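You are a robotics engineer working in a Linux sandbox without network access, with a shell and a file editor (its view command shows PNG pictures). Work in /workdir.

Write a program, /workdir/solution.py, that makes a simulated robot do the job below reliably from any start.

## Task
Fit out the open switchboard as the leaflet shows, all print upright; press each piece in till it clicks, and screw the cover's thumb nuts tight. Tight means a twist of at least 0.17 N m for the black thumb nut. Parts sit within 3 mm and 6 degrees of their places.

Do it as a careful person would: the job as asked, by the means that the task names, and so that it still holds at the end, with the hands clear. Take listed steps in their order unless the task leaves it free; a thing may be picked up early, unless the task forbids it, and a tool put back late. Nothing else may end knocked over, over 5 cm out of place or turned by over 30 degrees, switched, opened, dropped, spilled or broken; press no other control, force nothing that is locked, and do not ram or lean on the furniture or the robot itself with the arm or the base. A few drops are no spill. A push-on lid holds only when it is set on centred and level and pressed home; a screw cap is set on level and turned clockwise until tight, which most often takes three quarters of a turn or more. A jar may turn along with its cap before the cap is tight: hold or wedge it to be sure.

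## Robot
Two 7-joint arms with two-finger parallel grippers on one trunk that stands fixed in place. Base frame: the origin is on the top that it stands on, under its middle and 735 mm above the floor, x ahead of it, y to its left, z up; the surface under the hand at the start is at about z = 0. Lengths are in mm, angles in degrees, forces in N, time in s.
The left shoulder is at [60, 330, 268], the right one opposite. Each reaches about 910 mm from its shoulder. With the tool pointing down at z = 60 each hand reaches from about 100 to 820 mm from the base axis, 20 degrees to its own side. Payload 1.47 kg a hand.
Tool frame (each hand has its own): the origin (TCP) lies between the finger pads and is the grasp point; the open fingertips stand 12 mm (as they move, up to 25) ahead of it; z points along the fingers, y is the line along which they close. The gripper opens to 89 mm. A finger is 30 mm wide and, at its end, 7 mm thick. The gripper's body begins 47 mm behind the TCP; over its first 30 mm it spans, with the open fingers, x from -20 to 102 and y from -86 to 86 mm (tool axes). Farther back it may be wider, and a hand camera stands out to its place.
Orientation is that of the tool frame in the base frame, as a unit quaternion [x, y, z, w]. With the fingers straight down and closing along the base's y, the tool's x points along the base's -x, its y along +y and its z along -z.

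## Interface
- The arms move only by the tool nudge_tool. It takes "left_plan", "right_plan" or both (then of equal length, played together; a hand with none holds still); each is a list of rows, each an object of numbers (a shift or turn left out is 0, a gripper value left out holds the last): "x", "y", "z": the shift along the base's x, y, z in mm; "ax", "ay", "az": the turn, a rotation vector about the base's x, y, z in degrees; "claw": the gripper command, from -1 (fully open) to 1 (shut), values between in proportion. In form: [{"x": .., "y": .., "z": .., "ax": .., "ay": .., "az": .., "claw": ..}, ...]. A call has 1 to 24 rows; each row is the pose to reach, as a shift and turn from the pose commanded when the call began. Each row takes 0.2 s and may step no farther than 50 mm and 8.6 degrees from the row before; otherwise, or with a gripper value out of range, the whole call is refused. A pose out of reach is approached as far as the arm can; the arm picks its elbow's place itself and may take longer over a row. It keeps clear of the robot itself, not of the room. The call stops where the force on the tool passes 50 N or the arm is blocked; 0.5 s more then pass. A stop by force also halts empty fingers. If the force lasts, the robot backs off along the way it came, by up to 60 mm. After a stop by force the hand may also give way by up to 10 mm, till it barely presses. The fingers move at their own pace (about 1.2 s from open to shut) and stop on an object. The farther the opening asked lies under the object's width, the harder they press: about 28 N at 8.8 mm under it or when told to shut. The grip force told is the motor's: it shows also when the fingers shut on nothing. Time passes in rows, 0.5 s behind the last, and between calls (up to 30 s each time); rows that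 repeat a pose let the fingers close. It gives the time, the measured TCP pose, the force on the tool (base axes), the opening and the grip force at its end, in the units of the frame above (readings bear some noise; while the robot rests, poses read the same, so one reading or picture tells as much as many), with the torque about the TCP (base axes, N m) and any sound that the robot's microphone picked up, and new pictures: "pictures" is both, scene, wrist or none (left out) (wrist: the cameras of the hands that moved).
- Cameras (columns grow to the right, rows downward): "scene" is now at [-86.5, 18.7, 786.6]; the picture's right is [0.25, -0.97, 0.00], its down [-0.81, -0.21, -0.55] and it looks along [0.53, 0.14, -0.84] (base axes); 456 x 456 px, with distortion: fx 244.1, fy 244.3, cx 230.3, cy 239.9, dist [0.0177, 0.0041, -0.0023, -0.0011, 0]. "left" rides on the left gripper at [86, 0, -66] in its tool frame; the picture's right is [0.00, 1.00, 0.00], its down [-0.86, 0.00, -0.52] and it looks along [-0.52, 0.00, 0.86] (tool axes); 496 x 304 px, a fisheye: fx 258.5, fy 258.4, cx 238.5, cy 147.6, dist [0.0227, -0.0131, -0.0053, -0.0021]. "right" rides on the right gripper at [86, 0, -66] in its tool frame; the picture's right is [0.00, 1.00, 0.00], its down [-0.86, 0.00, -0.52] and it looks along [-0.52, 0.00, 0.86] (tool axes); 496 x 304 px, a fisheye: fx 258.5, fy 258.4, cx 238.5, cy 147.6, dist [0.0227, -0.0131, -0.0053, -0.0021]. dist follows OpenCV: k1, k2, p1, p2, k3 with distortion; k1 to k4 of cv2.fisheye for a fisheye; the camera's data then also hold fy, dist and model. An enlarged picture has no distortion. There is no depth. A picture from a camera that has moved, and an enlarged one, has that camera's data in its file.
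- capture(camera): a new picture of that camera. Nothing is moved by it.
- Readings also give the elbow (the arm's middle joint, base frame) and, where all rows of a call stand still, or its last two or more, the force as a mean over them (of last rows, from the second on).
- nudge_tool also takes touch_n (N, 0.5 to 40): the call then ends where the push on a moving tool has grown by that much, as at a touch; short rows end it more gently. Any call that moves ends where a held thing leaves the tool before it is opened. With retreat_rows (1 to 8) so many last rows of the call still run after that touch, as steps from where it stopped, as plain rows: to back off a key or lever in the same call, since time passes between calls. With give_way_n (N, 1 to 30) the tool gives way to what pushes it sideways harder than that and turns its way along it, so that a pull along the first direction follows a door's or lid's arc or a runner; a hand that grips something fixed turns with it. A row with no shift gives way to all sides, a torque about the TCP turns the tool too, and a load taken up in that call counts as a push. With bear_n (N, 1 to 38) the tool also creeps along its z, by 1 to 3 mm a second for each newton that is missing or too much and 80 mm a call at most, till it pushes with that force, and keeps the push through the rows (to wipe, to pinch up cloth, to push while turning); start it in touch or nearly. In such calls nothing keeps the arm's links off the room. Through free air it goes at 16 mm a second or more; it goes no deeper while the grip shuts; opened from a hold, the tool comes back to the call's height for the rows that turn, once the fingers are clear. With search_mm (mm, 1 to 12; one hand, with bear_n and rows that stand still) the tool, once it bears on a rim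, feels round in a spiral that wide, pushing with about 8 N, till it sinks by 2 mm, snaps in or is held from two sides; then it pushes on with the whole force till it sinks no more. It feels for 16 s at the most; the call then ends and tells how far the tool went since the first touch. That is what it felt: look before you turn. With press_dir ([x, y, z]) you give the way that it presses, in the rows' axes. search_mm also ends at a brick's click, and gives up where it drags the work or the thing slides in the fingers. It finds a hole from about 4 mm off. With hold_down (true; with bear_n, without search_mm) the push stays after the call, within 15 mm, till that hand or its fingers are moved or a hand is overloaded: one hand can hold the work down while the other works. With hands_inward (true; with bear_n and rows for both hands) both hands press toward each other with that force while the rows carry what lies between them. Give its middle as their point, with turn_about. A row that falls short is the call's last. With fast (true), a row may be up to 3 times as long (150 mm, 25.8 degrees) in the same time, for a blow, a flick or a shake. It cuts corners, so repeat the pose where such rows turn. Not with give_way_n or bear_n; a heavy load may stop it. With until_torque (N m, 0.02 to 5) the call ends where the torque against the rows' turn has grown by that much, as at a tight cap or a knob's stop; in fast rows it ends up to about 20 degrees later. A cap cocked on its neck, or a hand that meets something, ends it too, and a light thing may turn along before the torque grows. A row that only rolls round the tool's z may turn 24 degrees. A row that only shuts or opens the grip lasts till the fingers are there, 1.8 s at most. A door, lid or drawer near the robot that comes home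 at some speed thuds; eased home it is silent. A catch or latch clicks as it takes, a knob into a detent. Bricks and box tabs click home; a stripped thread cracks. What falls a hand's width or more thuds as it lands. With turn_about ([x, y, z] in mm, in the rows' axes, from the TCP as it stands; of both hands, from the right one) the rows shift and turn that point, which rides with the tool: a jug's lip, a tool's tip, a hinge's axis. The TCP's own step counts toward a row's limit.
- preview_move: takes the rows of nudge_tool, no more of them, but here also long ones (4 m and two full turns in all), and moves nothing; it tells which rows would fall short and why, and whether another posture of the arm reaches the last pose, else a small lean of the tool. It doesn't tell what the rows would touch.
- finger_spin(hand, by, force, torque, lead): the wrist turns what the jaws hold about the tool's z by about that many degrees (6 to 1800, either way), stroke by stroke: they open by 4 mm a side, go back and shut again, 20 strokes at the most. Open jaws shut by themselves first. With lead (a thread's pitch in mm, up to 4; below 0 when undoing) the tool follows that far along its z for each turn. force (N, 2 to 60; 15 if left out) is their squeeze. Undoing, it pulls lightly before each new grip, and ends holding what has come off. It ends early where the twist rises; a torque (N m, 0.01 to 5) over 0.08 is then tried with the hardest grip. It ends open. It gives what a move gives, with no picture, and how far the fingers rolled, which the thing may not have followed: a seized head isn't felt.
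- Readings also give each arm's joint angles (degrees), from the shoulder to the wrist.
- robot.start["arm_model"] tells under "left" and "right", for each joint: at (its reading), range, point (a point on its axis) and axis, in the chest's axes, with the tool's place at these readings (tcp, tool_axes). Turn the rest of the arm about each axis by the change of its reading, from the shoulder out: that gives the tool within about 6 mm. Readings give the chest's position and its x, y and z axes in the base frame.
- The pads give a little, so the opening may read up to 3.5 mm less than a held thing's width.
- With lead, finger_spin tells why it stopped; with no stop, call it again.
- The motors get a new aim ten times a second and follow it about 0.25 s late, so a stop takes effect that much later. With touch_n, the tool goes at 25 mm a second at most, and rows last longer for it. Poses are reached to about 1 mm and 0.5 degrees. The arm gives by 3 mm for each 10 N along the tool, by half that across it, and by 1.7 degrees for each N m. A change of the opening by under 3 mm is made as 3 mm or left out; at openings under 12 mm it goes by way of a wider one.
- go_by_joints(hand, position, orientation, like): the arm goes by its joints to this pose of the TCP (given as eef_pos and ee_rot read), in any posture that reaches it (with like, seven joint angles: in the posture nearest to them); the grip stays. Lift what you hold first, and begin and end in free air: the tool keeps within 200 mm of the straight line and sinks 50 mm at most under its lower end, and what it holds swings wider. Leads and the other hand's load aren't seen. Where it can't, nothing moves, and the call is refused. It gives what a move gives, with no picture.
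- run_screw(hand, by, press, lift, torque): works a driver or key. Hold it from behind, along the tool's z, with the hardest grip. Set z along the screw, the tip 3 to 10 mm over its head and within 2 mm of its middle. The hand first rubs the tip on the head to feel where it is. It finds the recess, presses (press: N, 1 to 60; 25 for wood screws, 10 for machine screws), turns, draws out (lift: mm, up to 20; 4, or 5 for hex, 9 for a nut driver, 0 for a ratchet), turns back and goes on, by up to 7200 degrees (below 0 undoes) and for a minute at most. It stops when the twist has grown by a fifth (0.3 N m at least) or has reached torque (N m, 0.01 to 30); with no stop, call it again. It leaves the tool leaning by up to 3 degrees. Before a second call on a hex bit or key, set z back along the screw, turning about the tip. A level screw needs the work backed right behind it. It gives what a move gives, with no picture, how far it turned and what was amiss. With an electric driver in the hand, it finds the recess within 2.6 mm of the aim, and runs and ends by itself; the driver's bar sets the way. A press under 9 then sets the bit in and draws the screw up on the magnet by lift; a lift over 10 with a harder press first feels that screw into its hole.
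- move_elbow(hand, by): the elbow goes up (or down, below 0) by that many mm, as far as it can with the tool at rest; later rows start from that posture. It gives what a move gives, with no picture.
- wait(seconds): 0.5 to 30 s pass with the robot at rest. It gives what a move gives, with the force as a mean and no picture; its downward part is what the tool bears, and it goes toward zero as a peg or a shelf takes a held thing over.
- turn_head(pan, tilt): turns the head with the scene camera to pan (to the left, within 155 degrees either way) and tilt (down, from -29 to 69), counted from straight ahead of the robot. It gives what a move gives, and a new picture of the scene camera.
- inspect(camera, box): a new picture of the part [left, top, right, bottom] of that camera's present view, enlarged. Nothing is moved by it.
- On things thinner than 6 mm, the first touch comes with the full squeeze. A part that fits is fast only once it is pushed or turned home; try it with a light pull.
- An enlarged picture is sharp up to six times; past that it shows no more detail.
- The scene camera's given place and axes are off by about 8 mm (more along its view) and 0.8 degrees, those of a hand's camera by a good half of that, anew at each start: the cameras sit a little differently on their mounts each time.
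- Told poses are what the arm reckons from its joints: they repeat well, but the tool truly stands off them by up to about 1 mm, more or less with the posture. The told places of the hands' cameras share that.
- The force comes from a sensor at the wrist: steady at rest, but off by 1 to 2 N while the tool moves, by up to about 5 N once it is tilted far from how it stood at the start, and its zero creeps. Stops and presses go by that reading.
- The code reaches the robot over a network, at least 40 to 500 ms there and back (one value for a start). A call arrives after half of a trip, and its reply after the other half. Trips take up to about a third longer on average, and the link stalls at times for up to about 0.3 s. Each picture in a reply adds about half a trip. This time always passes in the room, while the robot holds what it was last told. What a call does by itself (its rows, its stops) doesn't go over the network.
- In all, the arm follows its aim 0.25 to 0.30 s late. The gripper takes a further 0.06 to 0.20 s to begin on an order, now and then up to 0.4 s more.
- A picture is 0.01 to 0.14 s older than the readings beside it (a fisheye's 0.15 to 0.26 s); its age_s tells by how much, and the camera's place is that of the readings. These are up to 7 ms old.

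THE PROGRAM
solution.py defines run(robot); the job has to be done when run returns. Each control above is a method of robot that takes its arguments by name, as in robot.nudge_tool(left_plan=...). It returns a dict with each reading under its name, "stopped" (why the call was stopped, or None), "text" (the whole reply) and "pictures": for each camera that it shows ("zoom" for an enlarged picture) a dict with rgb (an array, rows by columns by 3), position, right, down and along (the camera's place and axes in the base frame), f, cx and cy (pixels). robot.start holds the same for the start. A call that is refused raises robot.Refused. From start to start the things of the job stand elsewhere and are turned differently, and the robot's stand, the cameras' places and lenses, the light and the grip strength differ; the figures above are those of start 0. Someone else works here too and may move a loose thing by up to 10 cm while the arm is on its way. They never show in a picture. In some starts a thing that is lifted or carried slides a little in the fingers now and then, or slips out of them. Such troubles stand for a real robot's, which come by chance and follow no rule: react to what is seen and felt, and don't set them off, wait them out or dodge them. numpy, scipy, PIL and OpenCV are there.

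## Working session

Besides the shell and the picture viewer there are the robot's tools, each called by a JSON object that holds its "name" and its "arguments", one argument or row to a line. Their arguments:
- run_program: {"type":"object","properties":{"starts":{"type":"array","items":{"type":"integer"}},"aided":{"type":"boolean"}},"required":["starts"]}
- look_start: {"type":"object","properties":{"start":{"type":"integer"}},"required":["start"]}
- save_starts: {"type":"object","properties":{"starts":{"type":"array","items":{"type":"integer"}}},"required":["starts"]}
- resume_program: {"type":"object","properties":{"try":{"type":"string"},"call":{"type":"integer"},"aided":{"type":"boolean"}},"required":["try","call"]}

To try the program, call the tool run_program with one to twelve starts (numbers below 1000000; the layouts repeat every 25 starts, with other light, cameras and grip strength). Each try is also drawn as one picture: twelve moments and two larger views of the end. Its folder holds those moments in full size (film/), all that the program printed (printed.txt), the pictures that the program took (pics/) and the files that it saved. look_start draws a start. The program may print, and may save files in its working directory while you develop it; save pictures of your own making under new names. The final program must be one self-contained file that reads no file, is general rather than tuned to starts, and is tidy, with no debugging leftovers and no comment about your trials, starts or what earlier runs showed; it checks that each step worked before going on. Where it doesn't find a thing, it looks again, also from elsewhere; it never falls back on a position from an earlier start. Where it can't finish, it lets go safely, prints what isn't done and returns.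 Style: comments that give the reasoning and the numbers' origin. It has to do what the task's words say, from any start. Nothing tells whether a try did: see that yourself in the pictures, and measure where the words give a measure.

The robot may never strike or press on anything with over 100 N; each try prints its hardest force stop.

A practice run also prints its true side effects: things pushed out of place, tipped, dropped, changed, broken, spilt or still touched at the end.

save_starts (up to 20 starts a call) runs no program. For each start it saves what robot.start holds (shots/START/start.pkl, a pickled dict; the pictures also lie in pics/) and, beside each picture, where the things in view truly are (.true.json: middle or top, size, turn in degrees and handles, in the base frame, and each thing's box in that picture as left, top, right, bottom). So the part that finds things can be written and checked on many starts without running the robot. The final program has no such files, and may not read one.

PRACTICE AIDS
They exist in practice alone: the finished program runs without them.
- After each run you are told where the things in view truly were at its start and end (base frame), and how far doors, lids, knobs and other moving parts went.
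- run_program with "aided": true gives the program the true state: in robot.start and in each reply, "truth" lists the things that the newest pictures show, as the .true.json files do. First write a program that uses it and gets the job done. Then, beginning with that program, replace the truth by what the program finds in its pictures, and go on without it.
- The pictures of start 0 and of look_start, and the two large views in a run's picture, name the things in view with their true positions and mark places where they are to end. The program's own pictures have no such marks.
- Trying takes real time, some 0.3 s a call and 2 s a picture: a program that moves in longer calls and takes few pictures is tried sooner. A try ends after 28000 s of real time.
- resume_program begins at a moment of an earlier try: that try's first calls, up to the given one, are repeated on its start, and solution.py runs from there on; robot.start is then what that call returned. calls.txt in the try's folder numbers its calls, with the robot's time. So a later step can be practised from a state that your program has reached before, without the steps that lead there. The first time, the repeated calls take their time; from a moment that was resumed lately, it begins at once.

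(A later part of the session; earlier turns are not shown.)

```bash
cd /workdir && cat src/7_bench.py src/8_planner.py
```

```text
# ---------------------------------------------------------------------------------------------
# What is where on the bench.
# ---------------------------------------------------------------------------------------------
def on_rail(slot, z=5.5):
    """The rail has 14 slots of 18 mm, numbered from the left as in the leaflet."""
    return 18 * (slot - 7.5), 0, z


# The leaflet's steps 2 to 9: each piece and its seat in the box's frame.
STEPS = [("blue bar", (-85, 64.4, 25.3)), ("green bar", (85, 64.4, 25.3)),
         ("entry plate", (0, 91, 17.5)),
         ("main switch", on_rail(1.5)), ("leakage switch", on_rail(3.5)), ("surge base", on_rail(5.5)),
         ("cartridge", (-44.75, 0, 27.5)), ("cartridge", (-27.25, 0, 27.5)),
         *((f"{colour} breaker", on_rail(slot))
           for slot, colour in enumerate(("green", "green", "blue", "yellow", "blue", "yellow"), 7)),
         ("cover", (0, 0, BOX_TOP)),
         *(("nut", (*stud, BOX_TOP + 3)) for stud in STUDS),
         ("blank", on_rail(13, BOX_TOP - 5)), ("blank", on_rail(14, BOX_TOP - 5))]

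# Views that cover the bench at least twice over, from differing sides: eye, target and yaw, in
# a frame along the bench, which runs at 45 degrees past the left shoulder.
ALONG_BENCH = frame(turn=Z * 45)
SURVEY = {
    "left": [((830, -50, 420), (930, -110), -45), ((830, -80, 440), (640, -100), -110),
             ((760, -230, 450), (760, -230), -190), ((640, 30, 440), (620, -120), -200),
             ((620, -100, 450), (620, -100), 135), ((560, -260, 450), (560, -230), 135),
             ((370, -270, 450), (350, -220), 135), ((400, -110, 450), (380, -30), 135)],
    "right": [((180, -290, 440), (200, -220), 0), ((190, -130, 440), (230, -10), 0),
              ((370, -160, 400), (620, -100), 30), ((450, -250, 430), (620, -100), -30)],
}
SURE = .08  # the lead from which a piece's kind and way round count as settled


@functools.cache
def board(*steps):
    """The box with these pieces in their seats."""
    return Solid(BOX.blocks + [(block[0], *(block[1:7] + np.repeat(at, 2)), *block[7:])
                               for kind, at in steps for block in SHAPES[kind].blocks], step=4)


class Bench:
    def __init__(self, rig):
        self.rig, self.box, self.fitted, self.loose = rig, None, [], []
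        self.slices = self.top = self.rough = self.strange = None

    @property
    def known(self):
        return [(board(*self.fitted), self.box)] + [piece.body for piece in self.loose]

    def things(self, near, *but):
        """The known (solid, pose) things that may be in the way of a hand at this point."""
        things = self.known[:1] + [piece.body for piece in self.loose if piece not in but]
        return [(solid, pose) for solid, pose in things
                if norm((put(pose, solid.centre) - near)[:2]) < solid.radius + 170]

    def points(self, near, *but):
        return np.vstack([np.zeros((0, 3))] + [put(pose, solid.skin) for solid, pose in self.things(near, *but)])

    def seat(self, kind):
        """The pose of the next empty seat for this kind."""
        return self.box @ frame(next(step[1] for step in STEPS if step[0] == kind and step not in self.fitted))

    def missing(self):
        known = self.loose + [arm.piece for arm in self.rig.arms if arm.piece]
        return list((collections.Counter(step[0] for step in STEPS if step not in self.fitted)
                     - collections.Counter(piece.kind for piece in known)).elements())

    def survey(self):
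        views = []
        for arm in self.rig.arms:
            own = []
            for eye, target, yaw in SURVEY[arm.side]:
                arm.travel(viewpoint(put(ALONG_BENCH, eye), put(ALONG_BENCH, (*target, 0)), yaw))
                own.append(arm.look())
            if arm.camera.white is None:
                arm.camera.balance(own)
            views += own
        first = self.box is None
        if first:
            self.find_box(views)
        self.check(views)
        self.search(views, BENCH_MIDDLE, BENCH_RADIUS, rare=not first)
        self.map_out(views)
        self.rig.doubts.clear()

    def find_box(self, views):
        """Nearer views of the box are added till both cameras are calibrated on it."""
        box = calibrate(views)
        if box is None:
            raise Trouble("the switchboard isn't in sight")
        views = list(views)
        for arm in reversed(self.rig.arms):
            poses = itertools.islice(self.viewpoints(arm, box[:3, 3], 330, 20), 3)
            views += self.look_from([(arm, pose) for pose in poses], box[:3, 3], 130)
        self.box = calibrate(views)
        if self.box is None or not all(arm.camera.calibrated for arm in self.rig.arms):
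            self.box = None
            raise Trouble("the views of the switchboard don't agree")

    def viewpoints(self, arm, target, distance, lean, bearings=(180, 300, 60, 240, 0, 120)):
        """Poses in reach that look down at the target from these sides, leaning more if need be."""
        for lean, bearing in itertools.product((lean, lean + 20), bearings):
            eye = put(frame(target, Z * bearing) @ frame(turn=Y * lean), Z * distance)
            for yaw in (180, 120, 240):
                pose = viewpoint(eye, target, bearing + yaw)
                if arm.reaches(pose, room=40) and (self.strange is None or clearance(pose, WIDEST, self.strange) > 5):
                    yield pose
                    break

    def look_from(self, poses, target, half):
        views = []
        for arm, pose in poses:
            arm.travel(pose)
            views.append(arm.look(target, half))
        return views

    def look_around(self, place):
        """Brings the map up to date round a place where something fell or was moved."""
        target, poses = np.r_[place[:2], 20], []
        for bearing in range(np.random.default_rng(int(self.rig.last["time_s"])).integers(72), 360, 72):
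            sides = bearing, bearing + 24, bearing - 24
            poses += itertools.islice(((arm, pose) for arm in self.rig.arms
                                       for pose in self.viewpoints(arm, target, 380, 20, sides)), 1)
        views = self.look_from(sorted(poses, key=lambda pair: pair[0].side), target, 115)
        self.rig.doubts = [doubt for doubt in self.rig.doubts if norm((doubt - place)[:2]) > 60]
        count = len(self.rig.doubts)
        self.check(views)
        self.search(views, target, 260, rare=True)
        self.rig.doubts = [doubt for k, doubt in enumerate(self.rig.doubts)
                           if self.missing() and (k < count or norm((doubt - place)[:2]) > 60)]

    def check(self, views, target=None):
        """Fits the loose pieces to new views.  One that isn't there any more has to be sought."""
        for piece in list(self.loose):
            others, spots = self.things(piece.centre, piece), put(piece.pose, piece.solid.skin[::11])
            if piece is not target and max((view.sees(spots, others).mean() for view in views), default=0) < .75:
                continue  # too little of it is in sight
            pose, edges = settle(views, *piece.body, others)
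            colours = colour_share(views, piece.solid, pose, others)
            if edges > .5 and colours > .65:
                piece.pose = pose
            elif piece is target or edges < .35 or colours < .5:
                self.loose.remove(piece)
                self.rig.doubts.append(piece.centre)

    def search(self, views, middle, radius, rare):
        """The cover comes first: it is large, and its parts look like other white pieces."""
        for first in (True, False):
            wanted = [kind for kind in self.missing() if (kind == "cover") == first]
            if wanted and views:
                self.loose += find(views, wanted, self.known, middle, radius, rare)

    def map_out(self, views):
        """Whatever is large and neither bare top nor known may be a leaflet, which leans back by
        half its height.  So such parts get points that rise at that slope from their border."""
        self.slices = slices = Slices(views, BENCH_MIDDLE, BENCH_RADIUS)
        taken = slices.grown(slices.tops(self.known) > 0, 20)
        self.top = slices.bare | taken
        # A low wooden rack has the top's own colour, and shows only by its edges.
        edges = np.max([slices.line_cuts(height).max(0) for height in (6, 12, 18)], 0) > .75
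        self.rough = cv2.blur(np.float32(edges & ~taken), (45, 45))
        large = slices.grown(~slices.grown(self.top, 40), 40)
        depth = cv2.distanceTransform(np.uint8(large), cv2.DIST_L2, 5)[::3, ::3] * slices.CELL
        rows, columns = np.nonzero((depth > 0) & (depth < 130))
        self.strange = np.c_[slices.corner + 3 * slices.CELL * np.c_[columns, rows], 20 + 2 * depth[rows, columns]]

    def make_sure(self, piece):
        """Labels and windows show only from the piece's own ends, so it is looked at from there."""
        ends = [piece.pose[:2, axis] * side for axis in ((1, 2) if piece.kind == "surge base" else (2, 1))
                for side in (1, -1) if abs(piece.pose[2, axis]) < .7]
        views = []
        for x, y in ends:
            if piece.lead > SURE:
                break
            bearing = np.degrees(np.arctan2(y, x))
            poses = ((arm, pose) for arm in reversed(self.rig.arms)
                     for pose in self.viewpoints(arm, piece.centre, 380, 35, (bearing, bearing - 35, bearing + 35)))
            views += self.look_from(itertools.islice(poses, 1), piece.centre, 50)
            seen, edges = identify(views, piece.kind, piece.pose, self.things(piece.centre, piece))
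            if edges > .45:
                piece.become(seen)
        piece.examined = True
# ---------------------------------------------------------------------------------------------
# Choosing how to get a piece into the left hand.
# ---------------------------------------------------------------------------------------------
Grasp = collections.namedtuple("Grasp", "score arm piece hold opening")


def hover(tool):
    """The pose, back along the tool's z, where the fingertips are above everything."""
    return backed(tool, max((CARRYING + 10 - put(tool, Z * 24)[2]) / max(-tool[2, 2], .5), 70))


def raised(solid, pose):
    """The shift that lifts a thing to where it is carried."""
    return frame(Z * max(CARRYING - lowest(solid, pose), 25 * (lowest(solid, pose) < CARRYING - 10)))


def best_of(grasps):
    return max(filter(None, grasps), key=lambda grasp: grasp.score, default=None)


class Planner:
    def __init__(self, bench):
        self.bench, self.rig = bench, bench.rig
        self.failed = []  # tool poses that didn't work out

    def rate(self, arm, piece, hold, points):
        """The grasp with this hold, or None if the arm can't reach it or the hand has no room."""
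        tool = piece.pose @ hold.pose
        if lowest(gripper(round(hold.width)), tool) < .5 \
                or not arm.reaches(tool, hover(tool), raised(*piece.body) @ tool) \
                or clearance(tool, hold.width, points) < 1:
            return None
        # A wide opening forgives more; a narrow one fits between neighbours.
        room, opening = max((min(clearance(tool, opening, points), (opening - hold.width) / 2), opening)
                            for opening in (min(hold.width + gap, WIDEST) for gap in (7, 14)))
        if room < 1:
            return None
        score = hold.merit + min(room, 5) / 5 - (clearance(tool, opening, self.bench.strange) < 3) \
            - sum(norm(tool[:3, 3] - other[:3, 3]) < 12 and norm(turn_between(tool, other)) < 15
                  for other in self.failed)
        return Grasp(score, arm, piece, hold, opening)

    def best(self, arm, piece, holds, but, suits=lambda hold: True):
        """The best grasp among the holds that suit what is to follow, or None."""
        best, points = None, self.bench.points(piece.centre, piece, *but)
        for hold in holds:
            if best and best.score > hold.merit + .8:
                break  # the holds come best first, and room adds 1 at the most
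            grasp = self.rate(arm, piece, hold, points)
            if grasp and (not best or grasp.score > best.score) and suits(hold):
                best = grasp
        return best

    def seats(self, kind, hold):
        """Whether the left arm can bring this hold to the next seat for that kind."""
        seat = self.bench.seat(kind)
        tool = seat @ inv(hold.turn) @ hold.pose
        return self.rig.left.reaches(tool, raised(SHAPES[kind], seat) @ tool)

    def handover(self, piece, give):
        """The left hand's hold and the piece's pose for taking it from the right one, or None."""
        left, right = self.rig.arms
        takes = [(hands_apart(give, take), take) for take in fitting_holds(piece.kind)
                 if take.pose[:3, 2] @ give.pose[:3, 2] < .5 and self.seats(piece.kind, take)]
        for room, take in sorted(takes, key=lambda option: -min(option[0], 6) / 6 - option[1].merit):
            for pose in meetings(piece.solid, give, take) if room > 2 else ():
                if all(arm.reaches(pose @ hold.pose, backed(pose @ hold.pose, 90))
                       for arm, hold in ((left, take), (right, give))):
                    return take, pose
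        return None

    def to_fit(self, piece, *but):
        """A grasp by the left hand to fit the piece with, else one by the right to hand it over."""
        left, right = self.rig.arms
        upright = [hold for hold in fitting_holds(piece.kind) if (piece.pose @ hold.pose)[2, 2] < -.8]
        if upright:
            return self.best(left, piece, upright, but, lambda hold: self.seats(piece.kind, hold))
        return self.best(right, piece, carrying_holds(piece.kind, upmost(piece.pose)), but,
                         lambda hold: self.handover(piece, hold))

    def to_carry(self, piece, *but):
        holds = carrying_holds(piece.kind, upmost(piece.pose)) if piece.kind != "cover" else []
        return best_of(self.best(arm, piece, holds, but) for arm in self.rig.arms)

    def next_grasp(self, pieces):
        """The way to one of these pieces: a grasp to fit it with, else one to move it to a better
        place, else one to clear a neighbour away."""
        grasp = best_of(map(self.to_fit, pieces))
        if not grasp or grasp.score < .3:
            grasp = best_of([grasp, *map(self.to_carry, pieces)])
        if grasp:
            return grasp
        near = sorted(((gap(*piece.body, *other.body), piece, other) for piece in pieces for other in self.bench.loose
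                       if other is not piece and gap(*piece.body, *other.body) < 50), key=lambda pair: pair[0])
        movable = [(piece, grasp) for _, piece, other in near if (grasp := self.to_carry(other))]
        for piece, grasp in movable:
            if self.to_fit(piece, grasp.piece) or self.to_carry(piece, grasp.piece):
                return grasp
        if not movable:
            raise Trouble(f"there is no room to take the {pieces[0].kind}")
        return movable[0][1]

    def free_place(self, arm):
        """A pose on the open top where the arm can set its piece down, if possible one from
        where the piece can go on to its seat."""
        bench, slices, piece, hold = self.bench, self.bench.slices, arm.piece, arm.hold
        if piece.kind == "cover":
            return piece.pose  # no other place is as sure to be large enough
        room = cv2.distanceTransform(np.uint8(bench.top & (slices.tops(bench.known) == 0)), cv2.DIST_L2, 5) * slices.CELL
        rows, columns = 6 * np.array(np.nonzero(room[::6, ::6] > 28))
        spots = np.c_[slices.corner + slices.CELL * np.c_[columns, rows], np.zeros(len(rows))]
        # Both arms reach the ground straight ahead of the robot best.  Where the piece came
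        # from it was in the way, or in a bad place.
        merit = np.minimum(room[rows, columns], 70) - 300 * bench.rough[rows, columns] \
            - norm(spots - (370, 80, 0), axis=1) / 5
        for place in [piece.centre] + [tool[:3, 3] for tool in self.failed]:
            merit -= np.maximum(100 - norm((spots - place)[:, :2], axis=1), 0)
        rest, fallbacks = steadiest(piece, hold), []
        for rank in range(min(len(spots), 60)):
            if rank > 20 and fallbacks:
                break
            spot = spots[merit.argmax()]
            merit -= np.maximum(150 - 4 * norm(spots - spot, axis=1), 0)  # the next try is elsewhere
            points = bench.points(spot)
            for yaw in range(0, 360, 45):
                there = Piece(piece.kind, frame(spot, Z * yaw) @ rest)
                if room[slices.cells(put(there.pose, piece.solid.skin))].min() > 15 \
                        and (down := self.rate(arm, there, hold, points)):
                    again = down.score > hold.merit + .5 and self.to_fit(there)
                    if again and again.score > .6:
                        return there.pose
                    fallbacks.append(down._replace(score=down.score - rank / 50))
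        if not fallbacks:
            raise Trouble(f"there is no place to set the {piece.kind} down")
        return best_of(fallbacks).piece.pose


def steadiest(piece, hold):
    """The resting pose that is low and leaves the hand upright; never one on a lever.  Where the
    fingertips would touch first, it is raised by that much."""
    ups = [*AXES, -X, -Y] + [-Z] * (not piece.kind.endswith(("switch", "breaker")))
    rest = min((standing(piece.solid, up) for up in ups),
               key=lambda rest: (rest @ hold.pose)[2, 2] + put(rest, piece.solid.centre)[2] / 100)
    return frame(Z * max(1 - lowest(gripper(round(hold.width)), rest @ hold.pose), 0)) @ rest
```

```bash
cd /workdir && cat src/9_job.py; cat dbg.py x1.py build.sh sh.sh
```

```text
# ---------------------------------------------------------------------------------------------
# The work.
# ---------------------------------------------------------------------------------------------
TOUCH = 8  # the readings wander by 2 N while the tool moves
# How loose a piece's pose is in the tool frame: the pads centre it and square it to their faces.
STEADY, SLID = (2, .5, 2, 1, 1.5, 1), (4, .5, 4, 1, 5, 1)
TIGHT = .26  # N m: half as much again as the task asks for
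MOVES = 30  # for one piece; a plain one takes three
# How high above its seat a piece is lined up, just clear of what guides it in; and how far to
# the free side it comes down till then, past its neighbour.
ENTRY = {"bar": (10, 0), "plate": (39, 0), "switch": (10, 3), "base": (10, 3), "breaker": (10, 3),
         "cartridge": (38, 0), "cover": (23, 0), "nut": (14, 0), "blank": (14, 1)}


class Job:
    def __init__(self, robot):
        self.rig = Rig(robot)
        self.bench = Bench(self.rig)
        self.planner = Planner(self.bench)
        self.surveys = self.misfits = 0  # for the piece in turn
        self.stumbled = False  # whether the last try to set a piece down ended too high

    def work(self):
        """Fits the pieces in the leaflet's order, and stops at one that can't be fitted."""
        for step in STEPS:
            self.planner.failed.clear()
            self.surveys = self.misfits = 0
            for _ in range(MOVES):
                if step in self.bench.fitted or self.surveys > 3:
                    break
                try:
                    self.advance(step)
                except Trouble as trouble:
                    print(f"At the {step[0]}: {trouble}.")
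            if step not in self.bench.fitted:
                return

    def advance(self, step):
        """One move towards fitting a piece; which one depends only on how things stand now."""
        bench, planner, (left, right) = self.bench, self.planner, self.rig.arms
        for arm in self.rig.arms:
            self.withdraw(arm)
        pieces = [piece for piece in bench.loose if piece.kind == step[0]]
        if left.piece and left.hold.turn is not None:
            self.insert(step)
        elif right.piece and right.piece.kind == step[0] and (meeting := planner.handover(right.piece, right.hold)):
            self.hand_over(*meeting)
        elif left.piece or right.piece:
            self.put_down(left if left.piece else right)
        elif self.rig.doubts:
            bench.look_around(self.rig.doubts.pop())
        elif not pieces:
            self.surveys += 1
            bench.survey()
        else:
            grasp = planner.next_grasp(pieces)
            if grasp.piece in pieces and grasp.piece.lead < SURE and not grasp.piece.examined:
                bench.make_sure(grasp.piece)
            else:
                self.pick(grasp)

    def withdraw(self, arm):
        """Out from among things: a full hand goes straight up, an empty one back along its fingers."""
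        if not arm.reaching:
            return
        arm.reaching = False
        if arm.piece:
            arm.move(raised(*arm.load) @ arm.pose, pace=25)
        else:
            if arm.reading("grasp_force") > 5:
                arm.stand(opening=arm.reading("opening") + 9)
            arm.glide(hover(arm.pose))

    def sight(self, arm, view, widely=True):
        """Measures how the piece sits in the fingers.  It may have slid down or swung round the
        line between the pads, so fits are begun from such poses too.  One view tells depth
        poorly, so they count only where they are clearly better."""
        (solid, expected), tool = arm.load, arm.pose
        pads = put(tool, Z * (fingertip(arm.hold.width) - 8))
        fits = [fit([view], solid, expected, loose=STEADY, axes=tool, reaches=(3, 2, 1.5))]
        for swing, slide in itertools.product((0, -12, 12, -24, 24), (0, 8)) if widely else ():
            start = frame(-Z * slide) @ turned(expected, pads, tool[:3, 1] * swing)
            fits.append(fit([view], solid, start, loose=SLID, axes=tool))
        merits = [edges + colour_share([view], solid, pose, []) / 2 - .1 * (k > 0) for k, (pose, edges) in enumerate(fits)]
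        pose, edges = fits[np.argmax(merits)]
        if edges > .4:
            arm.hold = arm.hold._replace(pose=inv(pose) @ tool)

    def reach_in(self, arm, *goals):
        arm.reaching = True
        self.rig.doubts.append(goals[-1][:3, 3])
        arm.move(*goals, touch_n=TOUCH)

    def grip(self, arm, piece, hold):
        arrived = arm.pose
        arm.stand(opening=0)
        if not max(hold.width - 4, 1) < arm.reading("opening") < hold.width + 2:
            raise Trouble(f"the fingers stopped at {arm.reading('opening')} mm on the {piece.kind}")
        self.rig.doubts.pop()
        if hold.turn is not None:  # from here on the piece is counted the way round it is fitted
            piece.pose = piece.pose @ hold.turn
            hold = hold._replace(pose=inv(hold.turn) @ hold.pose, turn=np.eye(4))
        # The hand stops up to a millimetre off its aim, and the pads centre the piece only in y.
        hold = hold._replace(pose=hold.pose @ frame(put(inv(piece.pose @ hold.pose), arrived[:3, 3]) * [1, 0, 1]))
        arm.piece, arm.hold, arm.taken = piece, hold, hold.pose

    def let_go(self, arm):
        arm.piece, arm.reaching = None, True
        arm.stand(opening=arm.hold.width + 9)
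        self.withdraw(arm)

    def pick(self, grasp):
        """Takes the piece, unless a look from above shows that things have changed."""
        _, arm, piece, hold, opening = grasp
        planned = piece.pose @ hold.pose
        self.planner.failed.append(planned)
        arm.travel(hover(planned))
        arm.stand(opening=opening)
        self.bench.check([arm.look(piece.centre)], piece)
        tool = piece.pose @ hold.pose
        if self.rig.doubts or norm(tool[:3, 3] - planned[:3, 3]) > 6 or norm(turn_between(tool, planned)) > 8:
            return
        self.reach_in(arm, hover(tool), tool)
        self.grip(arm, piece, hold)
        self.bench.loose.remove(piece)
        self.planner.failed.pop()

    def hand_over(self, take, pose):
        left, right = self.rig.arms
        piece = right.piece
        right.travel(pose @ right.hold.pose)
        left.travel(backed(pose @ take.pose, 90), meeting=True)
        left.stand(opening=take.width + 12)
        self.sight(right, left.look(put(pose, piece.solid.centre), 70))
        piece.pose = right.load[1]
        tool = piece.pose @ take.pose
        if hands_apart(right.hold, take) < .5 or norm(turn_between(tool, left.pose)) > 15:
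            raise Trouble(f"the {piece.kind} has slid in the fingers")
        self.reach_in(left, backed(tool, 60), tool)
        self.grip(left, piece, take)
        left.reaching = False
        self.let_go(right)

    def put_down(self, arm):
        """Lowers the piece on a free spot till it touches.  An early touch means that it has slid
        or that something is in the way; twice running, it is the former."""
        piece = arm.piece
        self.sight(arm, arm.look(arm.pose[:3, 3], 130))
        pose = self.planner.free_place(arm)
        tool = pose @ arm.hold.pose
        self.planner.failed.append(tool)
        arm.travel(raised(piece.solid, pose) @ tool)
        arm.reaching = True
        arm.glide(frame(-Z * 3) @ tool, touch_n=4)
        early = (arm.pose - tool)[2, 3]
        if early > 8:
            self.rig.doubts.append(tool[:3, 3])
            self.stumbled = not self.stumbled
            if self.stumbled:
                raise Trouble(f"the {piece.kind} touches {early:.0f} mm above the top")
        self.stumbled = False
        self.planner.failed.pop()
        piece.pose = frame((arm.pose - tool)[:3, 3] * [1, 1, 0]) @ pose
        self.bench.loose.append(piece)
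        self.let_go(arm)

    def aim(self, seat, box, widely):
        """The tool pose that seats the piece, and the box's pose, from a view that shows both: so
        the errors of arm and camera largely cancel."""
        arm, bench = self.rig.left, self.bench
        view = arm.look(put(seat, Z * 40), 130)
        self.sight(arm, view, widely)
        self.check_hold()
        box, _ = fit([view], board(*bench.fitted), box, [arm.load], (1.5, 1.5, .4, .05, .05, .2), reaches=(2.5, 1.5))
        return box @ inv(bench.box) @ seat @ arm.hold.pose, box

    def check_hold(self):
        """A little sliding is made up for; after more, the piece is set down and taken afresh."""
        arm = self.rig.left
        slid = inv(arm.taken) @ arm.hold.pose
        if norm(put(slid, Z * 20) - Z * 20) > 6 or norm(turn_between(np.eye(4), slid)) > 9 or self.misfits > 2:
            arm.hold, self.misfits = arm.hold._replace(turn=None), 0
            raise Trouble(f"the {arm.piece.kind} sits badly in the fingers")

    def insert(self, step):
        arm, bench, kind = self.rig.left, self.bench, step[0]
        piece, seat, clicks = arm.piece, bench.seat(kind), self.rig.clicks
        above = raised(piece.solid, seat)
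        if kind == "cover":
            self.sight(arm, arm.look(put(arm.load[1], (0, 0, 0)), 150))
            self.check_hold()
            if norm(turn_between(arm.load[1], seat)) > 30:
                # Half way, and to the front, so that its corners swing clear of the leaflet.
                now = arm.load[1]
                half = turned(now, now[:3, 3], turn_between(now, seat) / 2)
                arm.travel(frame(((above @ seat) - now)[:3, 3] / 2 - 50 * seat[:3, 1]) @ half @ arm.hold.pose)
        arm.travel(above @ seat @ arm.hold.pose)
        tool, box = self.aim(seat, bench.box, widely=True)
        height, side = ENTRY[kind.split()[-1]]
        entry, aside = frame(Z * height), frame(seat[:3, 0] * side)
        self.misfits += 1
        arm.reaching = True
        # Short moves end up to 1.5 mm off and long ones 0.5, so the last look is from a little higher.
        arm.move(above @ aside @ tool, frame(Z * 12) @ entry @ aside @ tool, touch_n=TOUCH)
        tool, box = self.aim(seat, box, widely=False)
        arm.glide(frame(Z * 6) @ entry @ aside @ tool, entry @ tool, frame(-Z * 2) @ tool, touch_n=5)
        if kind == "nut":
            self.screw(tool)
        else:
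            self.press(tool, clicks)
        self.let_go(arm)
        if self.rig.clicks == clicks and not self.is_home(step):
            self.rig.doubts.append(seat[:3, 3])
            raise Trouble(f"the {kind} isn't seen in its seat")
        bench.fitted.append(step)

    def press(self, tool, clicks):
        """Feels the piece into its seat and presses harder by steps till it clicks.  The hand
        gives way sideways, or the seat's guides would load it with some 15 N."""
        arm = self.rig.left
        kind = arm.piece.kind
        for width in (2, 4):
            if 4 < (arm.pose - tool)[2, 3] < ENTRY[kind.split()[-1]][0] + 2:
                arm.stand(12, bear_n=8, search_mm=width)
        if (arm.pose - tool)[2, 3] > 4:
            raise Trouble(f"the {kind} has met something on its way in")
        latches = kind not in ("cover", "entry plate")
        for force in (10, 20, 30, 36) if latches else (10,):
            if self.rig.clicks == clicks:
                arm.stand(8, bear_n=force, give_way_n=2)
        arm.stand(8, bear_n=1, give_way_n=1)
        if latches and self.rig.clicks == clicks:  # the click may have gone unheard: a light pull tells
            here = arm.pose
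            held = arm.glide(frame(Z * 6) @ here, touch_n=4, pace=1)["stopped"]
            arm.glide(here, touch_n=5)
            if not held:
                raise Trouble(f"the {kind} didn't click")

    def screw(self, tool):
        """The thread is M6, and the nut is down after six turns; a call makes two and a half."""
        arm = self.rig.left
        if (arm.pose - tool)[2, 3] > 9:  # on the stud's tip it is 10.4 above its seat, and drops on by 4
            arm.stand(12, bear_n=5, search_mm=3)
        if not 3 < (arm.pose - tool)[2, 3] < 9:
            raise Trouble("the nut has missed its stud")
        arm.stand(5, bear_n=3, give_way_n=2)
        arm.piece = None
        for _ in range(5):
            stopped = self.rig.call("finger_spin", hand="left", by=1080, force=20, torque=TIGHT, lead=1)["stopped"]
            if "twist" in (stopped or ""):
                return
        self.rig.doubts.append(tool[:3, 3])
        raise Trouble("the nut doesn't get tight")

    def is_home(self, step):
        """Whether a picture shows the piece in its seat.  Its guides fix it sideways, so one view
        tells its height."""
        solid, seat = SHAPES[step[0]], self.bench.seat(step[0])
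        view = self.rig.left.look(put(seat, solid.centre), 130)
        pose, edges = fit([view], solid, seat, self.bench.known[:1], (.4, .4, 3, .5, .5, .5))
        return edges > .5 and (pose - seat)[2, 3] < 3

    def finish(self):
        """Sets down whatever is still held and takes the hands clear."""
        for _ in range(3):
            for arm in self.rig.arms:
                try:
                    self.withdraw(arm)
                    if arm.piece:
                        self.put_down(arm)
                except Trouble as trouble:
                    print(f"While clearing up: {trouble}.")


def run(robot):
    job = Job(robot)
    job.work()
    job.finish()
    left = [kind for kind, at in STEPS if (kind, at) not in job.bench.fitted]
    print("Not fitted: " + ", ".join(left) + "." if left else "The switchboard is complete.")


# ================= development hooks (not part of the final program) =================
import pickle, time, os, sys, traceback
np.set_printoptions(precision=1, suppress=True, linewidth=220)
class Dev:
    n = 0; views = 0; t0 = time.time(); quiet = 0; box = None
def say(*a): print(f'[{Dev.n}]', *a, flush=True)
class Tap:
    def __init__(s, robot): s.r = robot; s.start = robot.start; s.Refused = robot.Refused
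    def __getattr__(s, name):
        if name.startswith('_'): raise AttributeError(name)
        def call(**k):
            try: r = getattr(s.r, name)(**k)
            except s.r.Refused as e: say(name, 'REFUSED', e); raise
            Dev.n += 1
            if name == 'inspect': return r
            h = k.get('hand') or ('left' if 'left_plan' in k else 'right')
            opt = {a: b for a, b in k.items() if a not in ('left_plan', 'right_plan', 'hand', 'position', 'orientation', 'like')}
            rows = k.get(h + '_plan')
            if rows and 'claw' in rows[0]: opt['open'] = round((1 - rows[0]['claw']) * 44.5, 1)
            extra = {a: b for a, b in r.items() if not a.startswith(('left', 'right', 'chest', 'head', 'time_s', 'text', 'pictures', 'stopped', 'truth'))}
            p = np.array(r[h + '_eef_pos'])
            say(f"  t{r['time_s']:.0f}", name[:6], h[0], opt or '', p, '' if Dev.box is None else put(inv(Dev.box), p), 'F', r[h + '_ft_force'], 'o', r[h + '_opening'], 'g', r[h + '_grasp_force'], (r['stopped'] or '').replace('the force on the tool changed by as much as was asked; the commanded pose now lies on the row\'s line, as far along as the tool got', 'TOUCH'), extra or '')
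            return r
        return call
    def __reduce__(s): return (type(None), ())
_look = Arm.look
def look(self, *a, **k):
    v = _look(self, *a, **k); v.name = f'{Dev.n:04d}'
    pickle.dump(dict(jpg=cv2.imencode('.png', v.rgb)[1], told=v.told, f=v.f, centre=v.centre, side=self.side, error=self.camera.error, white=self.camera.white,
                     hands=[(float(a.reading('opening')), a.pose) for a in self.rig.arms]), open(f'v{v.name}.pkl', 'wb'))
    return v
Arm.look = look
_glide = Arm.glide
def glide(self, *goals, **k):
    r = _glide(self, *goals, **k)
    if k.get('touch_n'): say('      miss', self.pose[:3, 3] - goals[-1][:3, 3], turn_between(goals[-1], self.pose))
    return r
Arm.glide = glide
_fit = fit
def fit(views, solid, pose, *a, **k):
    out, share = _fit(views, solid, pose, *a, **k)
    caller = sys._getframe(1).f_code.co_name
    if caller not in ('calibrate', 'settle', 'identify', '<listcomp>', '<genexpr>', 'sight'):
        name = next((n for n, s in SHAPES.items() if s is solid), 'box'); d = inv(pose) @ out
        say('   fit', caller, name, f'{share:.2f}', 'shift', put(d, solid.centre) - solid.centre, 'turn', turn_between(np.eye(4), d))
        pickle.dump((name, out), open(f'f{views[-1].name}_{name[:3]}.pkl', 'wb'))
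    return out, share
_settle = settle
def settle(views, solid, pose, others):
    out, share = _settle(views, solid, pose, others)
    if sys._getframe(1).f_code.co_name == 'check' and (share < .6 or norm(out - pose) > 3):
        name = next(n for n, s in SHAPES.items() if s is solid)
        say('   check', name, f'{share:.2f} col {colour_share(views, solid, out, others):.2f}', put(out, solid.centre) - put(pose, solid.centre), turn_between(pose, out))
    return out, share
def _wrap(cls, name, before=None, after=None):
    f = getattr(cls, name)
    def g(self, *a, **k):
        if before: before(self, *a, **k)
        t = time.process_time(); r = f(self, *a, **k)
        if after: after(self, r, time.process_time() - t, *a, **k)
        return r
    setattr(cls, name, g)
def _pieces(b, r, t, *a, **k):
    Dev.box = b.box
    say(f'search {t:.0f}s missing', b.missing(), '; '.join(f'{p.kind} {p.centre.round()} {np.array(upmost(p.pose)).astype(int)} {p.lead:.2f}' for p in b.loose))
_wrap(Bench, 'search', after=_pieces)
_wrap(Bench, 'find_box', after=lambda b, r, t, *a: say('box', b.box[:3, 3], turn_between(np.eye(4), b.box), [(x.camera.error[:3, 3], turn_between(np.eye(4), x.camera.error) * 10) for x in b.rig.arms]))
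_wrap(Bench, 'make_sure', after=lambda b, r, t, p: say('sure', p.kind, f'{p.lead:.2f}'))
_wrap(Job, 'pick', before=lambda j, g: say('PICK', g.piece.kind, g.arm.side, g.piece.centre, f'score {g.score:.2f} merit {g.hold.merit:.2f} w', g.hold.width, 'o', g.opening, 'z', (g.piece.pose @ g.hold.pose)[:3, 2] * 10))
_wrap(Job, 'hand_over', before=lambda j, *a: say('HANDOVER'))
_wrap(Job, 'put_down', before=lambda j, a: say('PUTDOWN'))
_wrap(Bench, 'look_around', before=lambda b, p: say('LOOKAROUND', p))
_wrap(Bench, 'survey', before=lambda b: say('SURVEY'))
_wrap(Job, 'insert', before=lambda j, *a, **k: say('INSERT', j.rig.left.piece.kind, f'real {time.time() - Dev.t0:.0f} cpu {time.process_time():.0f}'))
_wrap(Job, 'advance', before=lambda j, s: keep(j))
def _sighted(j, r, t, arm, view, *a):
    d = inv(arm.taken) @ arm.hold.pose; S, pose = arm.load
    say('   sight', arm.piece.kind, f'{_fit([view], S, pose, loose=[.01] * 6, reaches=(1.5,))[1]:.2f} col {colour_share([view], S, pose, []):.2f} tool on piece', put(d, Z * 20) - Z * 20, turn_between(np.eye(4), d))
    pickle.dump((arm.piece.kind, pose), open(f'f{view.name}_hand.pkl', 'wb'))
_wrap(Job, 'sight', after=_sighted)
def keep(job):
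    b = job.bench; P = lambda p: p and (p.kind, p.pose, p.lead, p.examined)
    if b.top is None: return
    st = job.rig.robot.start
    if not os.path.exists('start.pkl'): pickle.dump({k: v for k, v in st.items() if k in ('arm_model', 'chest position', 'chest axes', 'pictures')}, open('start.pkl', 'wb'))
    state = dict(n=Dev.n, box=b.box, fitted=b.fitted, loose=[P(p) for p in b.loose], doubts=job.rig.doubts, failed=job.planner.failed,
                 cams=[vars(a.camera) for a in job.rig.arms], held=[(P(a.piece), a.hold and tuple(a.hold), a.taken, a.reaching) for a in job.rig.arms], top=np.packbits(b.top), strange=b.strange.astype(np.float16), rough=np.uint8(b.rough*255),
                 last={k: v for k, v in job.rig.last.items() if k not in ('pictures', 'arm_model')})
    pickle.dump(state, open(f's{Dev.n:04d}.pkl', 'wb'))
def restore(robot, path, offline=False):
    state = pickle.load(open(path, 'rb')); last = state['last'] if offline else robot.start
    robot.start = pickle.load(open(os.path.dirname(path) + '/start.pkl', 'rb')); job = Job(robot); job.rig.last = last; b = job.bench
    def P(t):
        if t: p = Piece(*t[:3]); p.examined = t[3]; return p
    Dev.n = state['n']; Dev.box = b.box = state['box']; b.fitted = state['fitted']; b.loose = [P(t) for t in state['loose']]; job.rig.doubts = state['doubts']
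    for a, c, (p, h, t, r) in zip(job.rig.arms, state['cams'], state['held']):
        vars(a.camera).update(c); a.piece = P(p); a.hold = h and Hold(*h); a.taken = t; a.reaching = r
    b.slices = Slices([], BENCH_MIDDLE, BENCH_RADIUS); n = b.slices.count
    b.top = np.unpackbits(state['top'])[:n * n].reshape(n, n) > 0; b.strange = state['strange'].astype(float); b.rough = state.get('rough', b.top * 0) / 255
    return job
_print = print
def print(*a, **k):
    if a and str(a[0]).startswith('At the'): _print(f'[{Dev.n}] TROUBLE', *a, flush=True)
    else: _print(*a, **k)
def run(robot):
    robot = Tap(robot)
    job = Job(robot)
    try: job.work(); job.finish()
    except Exception: traceback.print_exc(file=sys.stdout)
    print('~' * 2100); print('fitted', len(job.bench.fitted))
#!/bin/bash
cd /workdir; python3 - <<'P'
import glob
open('sol.py','w').write('\n\n'.join(open(f).read() for f in sorted(glob.glob('src/[0-9]*.py'))))
P
if [ "$1" = go ]; then cp sol.py solution.py; elif [ -n "$1" ]; then cat sol.py dbg.py "$@" > solution.py; fi
#!/bin/bash
# short log: sh.sh RUNDIR from to
sed -e 's/{"left joints allow[^]]*\]}\?//; s/{"right joints allow[^]]*\]}\?//; s/stopped in row \([0-9]*\) ([a-z]* hand): the force on the tool changed by as much as was asked; the commanded pose now lies on the row.s line, as far along as the tool got/TOUCH r\1/' $1/printed.txt | awk -v a=${2:-0} -v b=${3:-99999} '{ if (match($0,/^\[[0-9]+\]/)) n=substr($0,2,RLENGTH-2)+0; if (n>=a && n<=b) print }' | cut -c1-${4:-260}
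```

```bash
cd /workdir && ./build.sh x1.py
```

```text
(no output)
```

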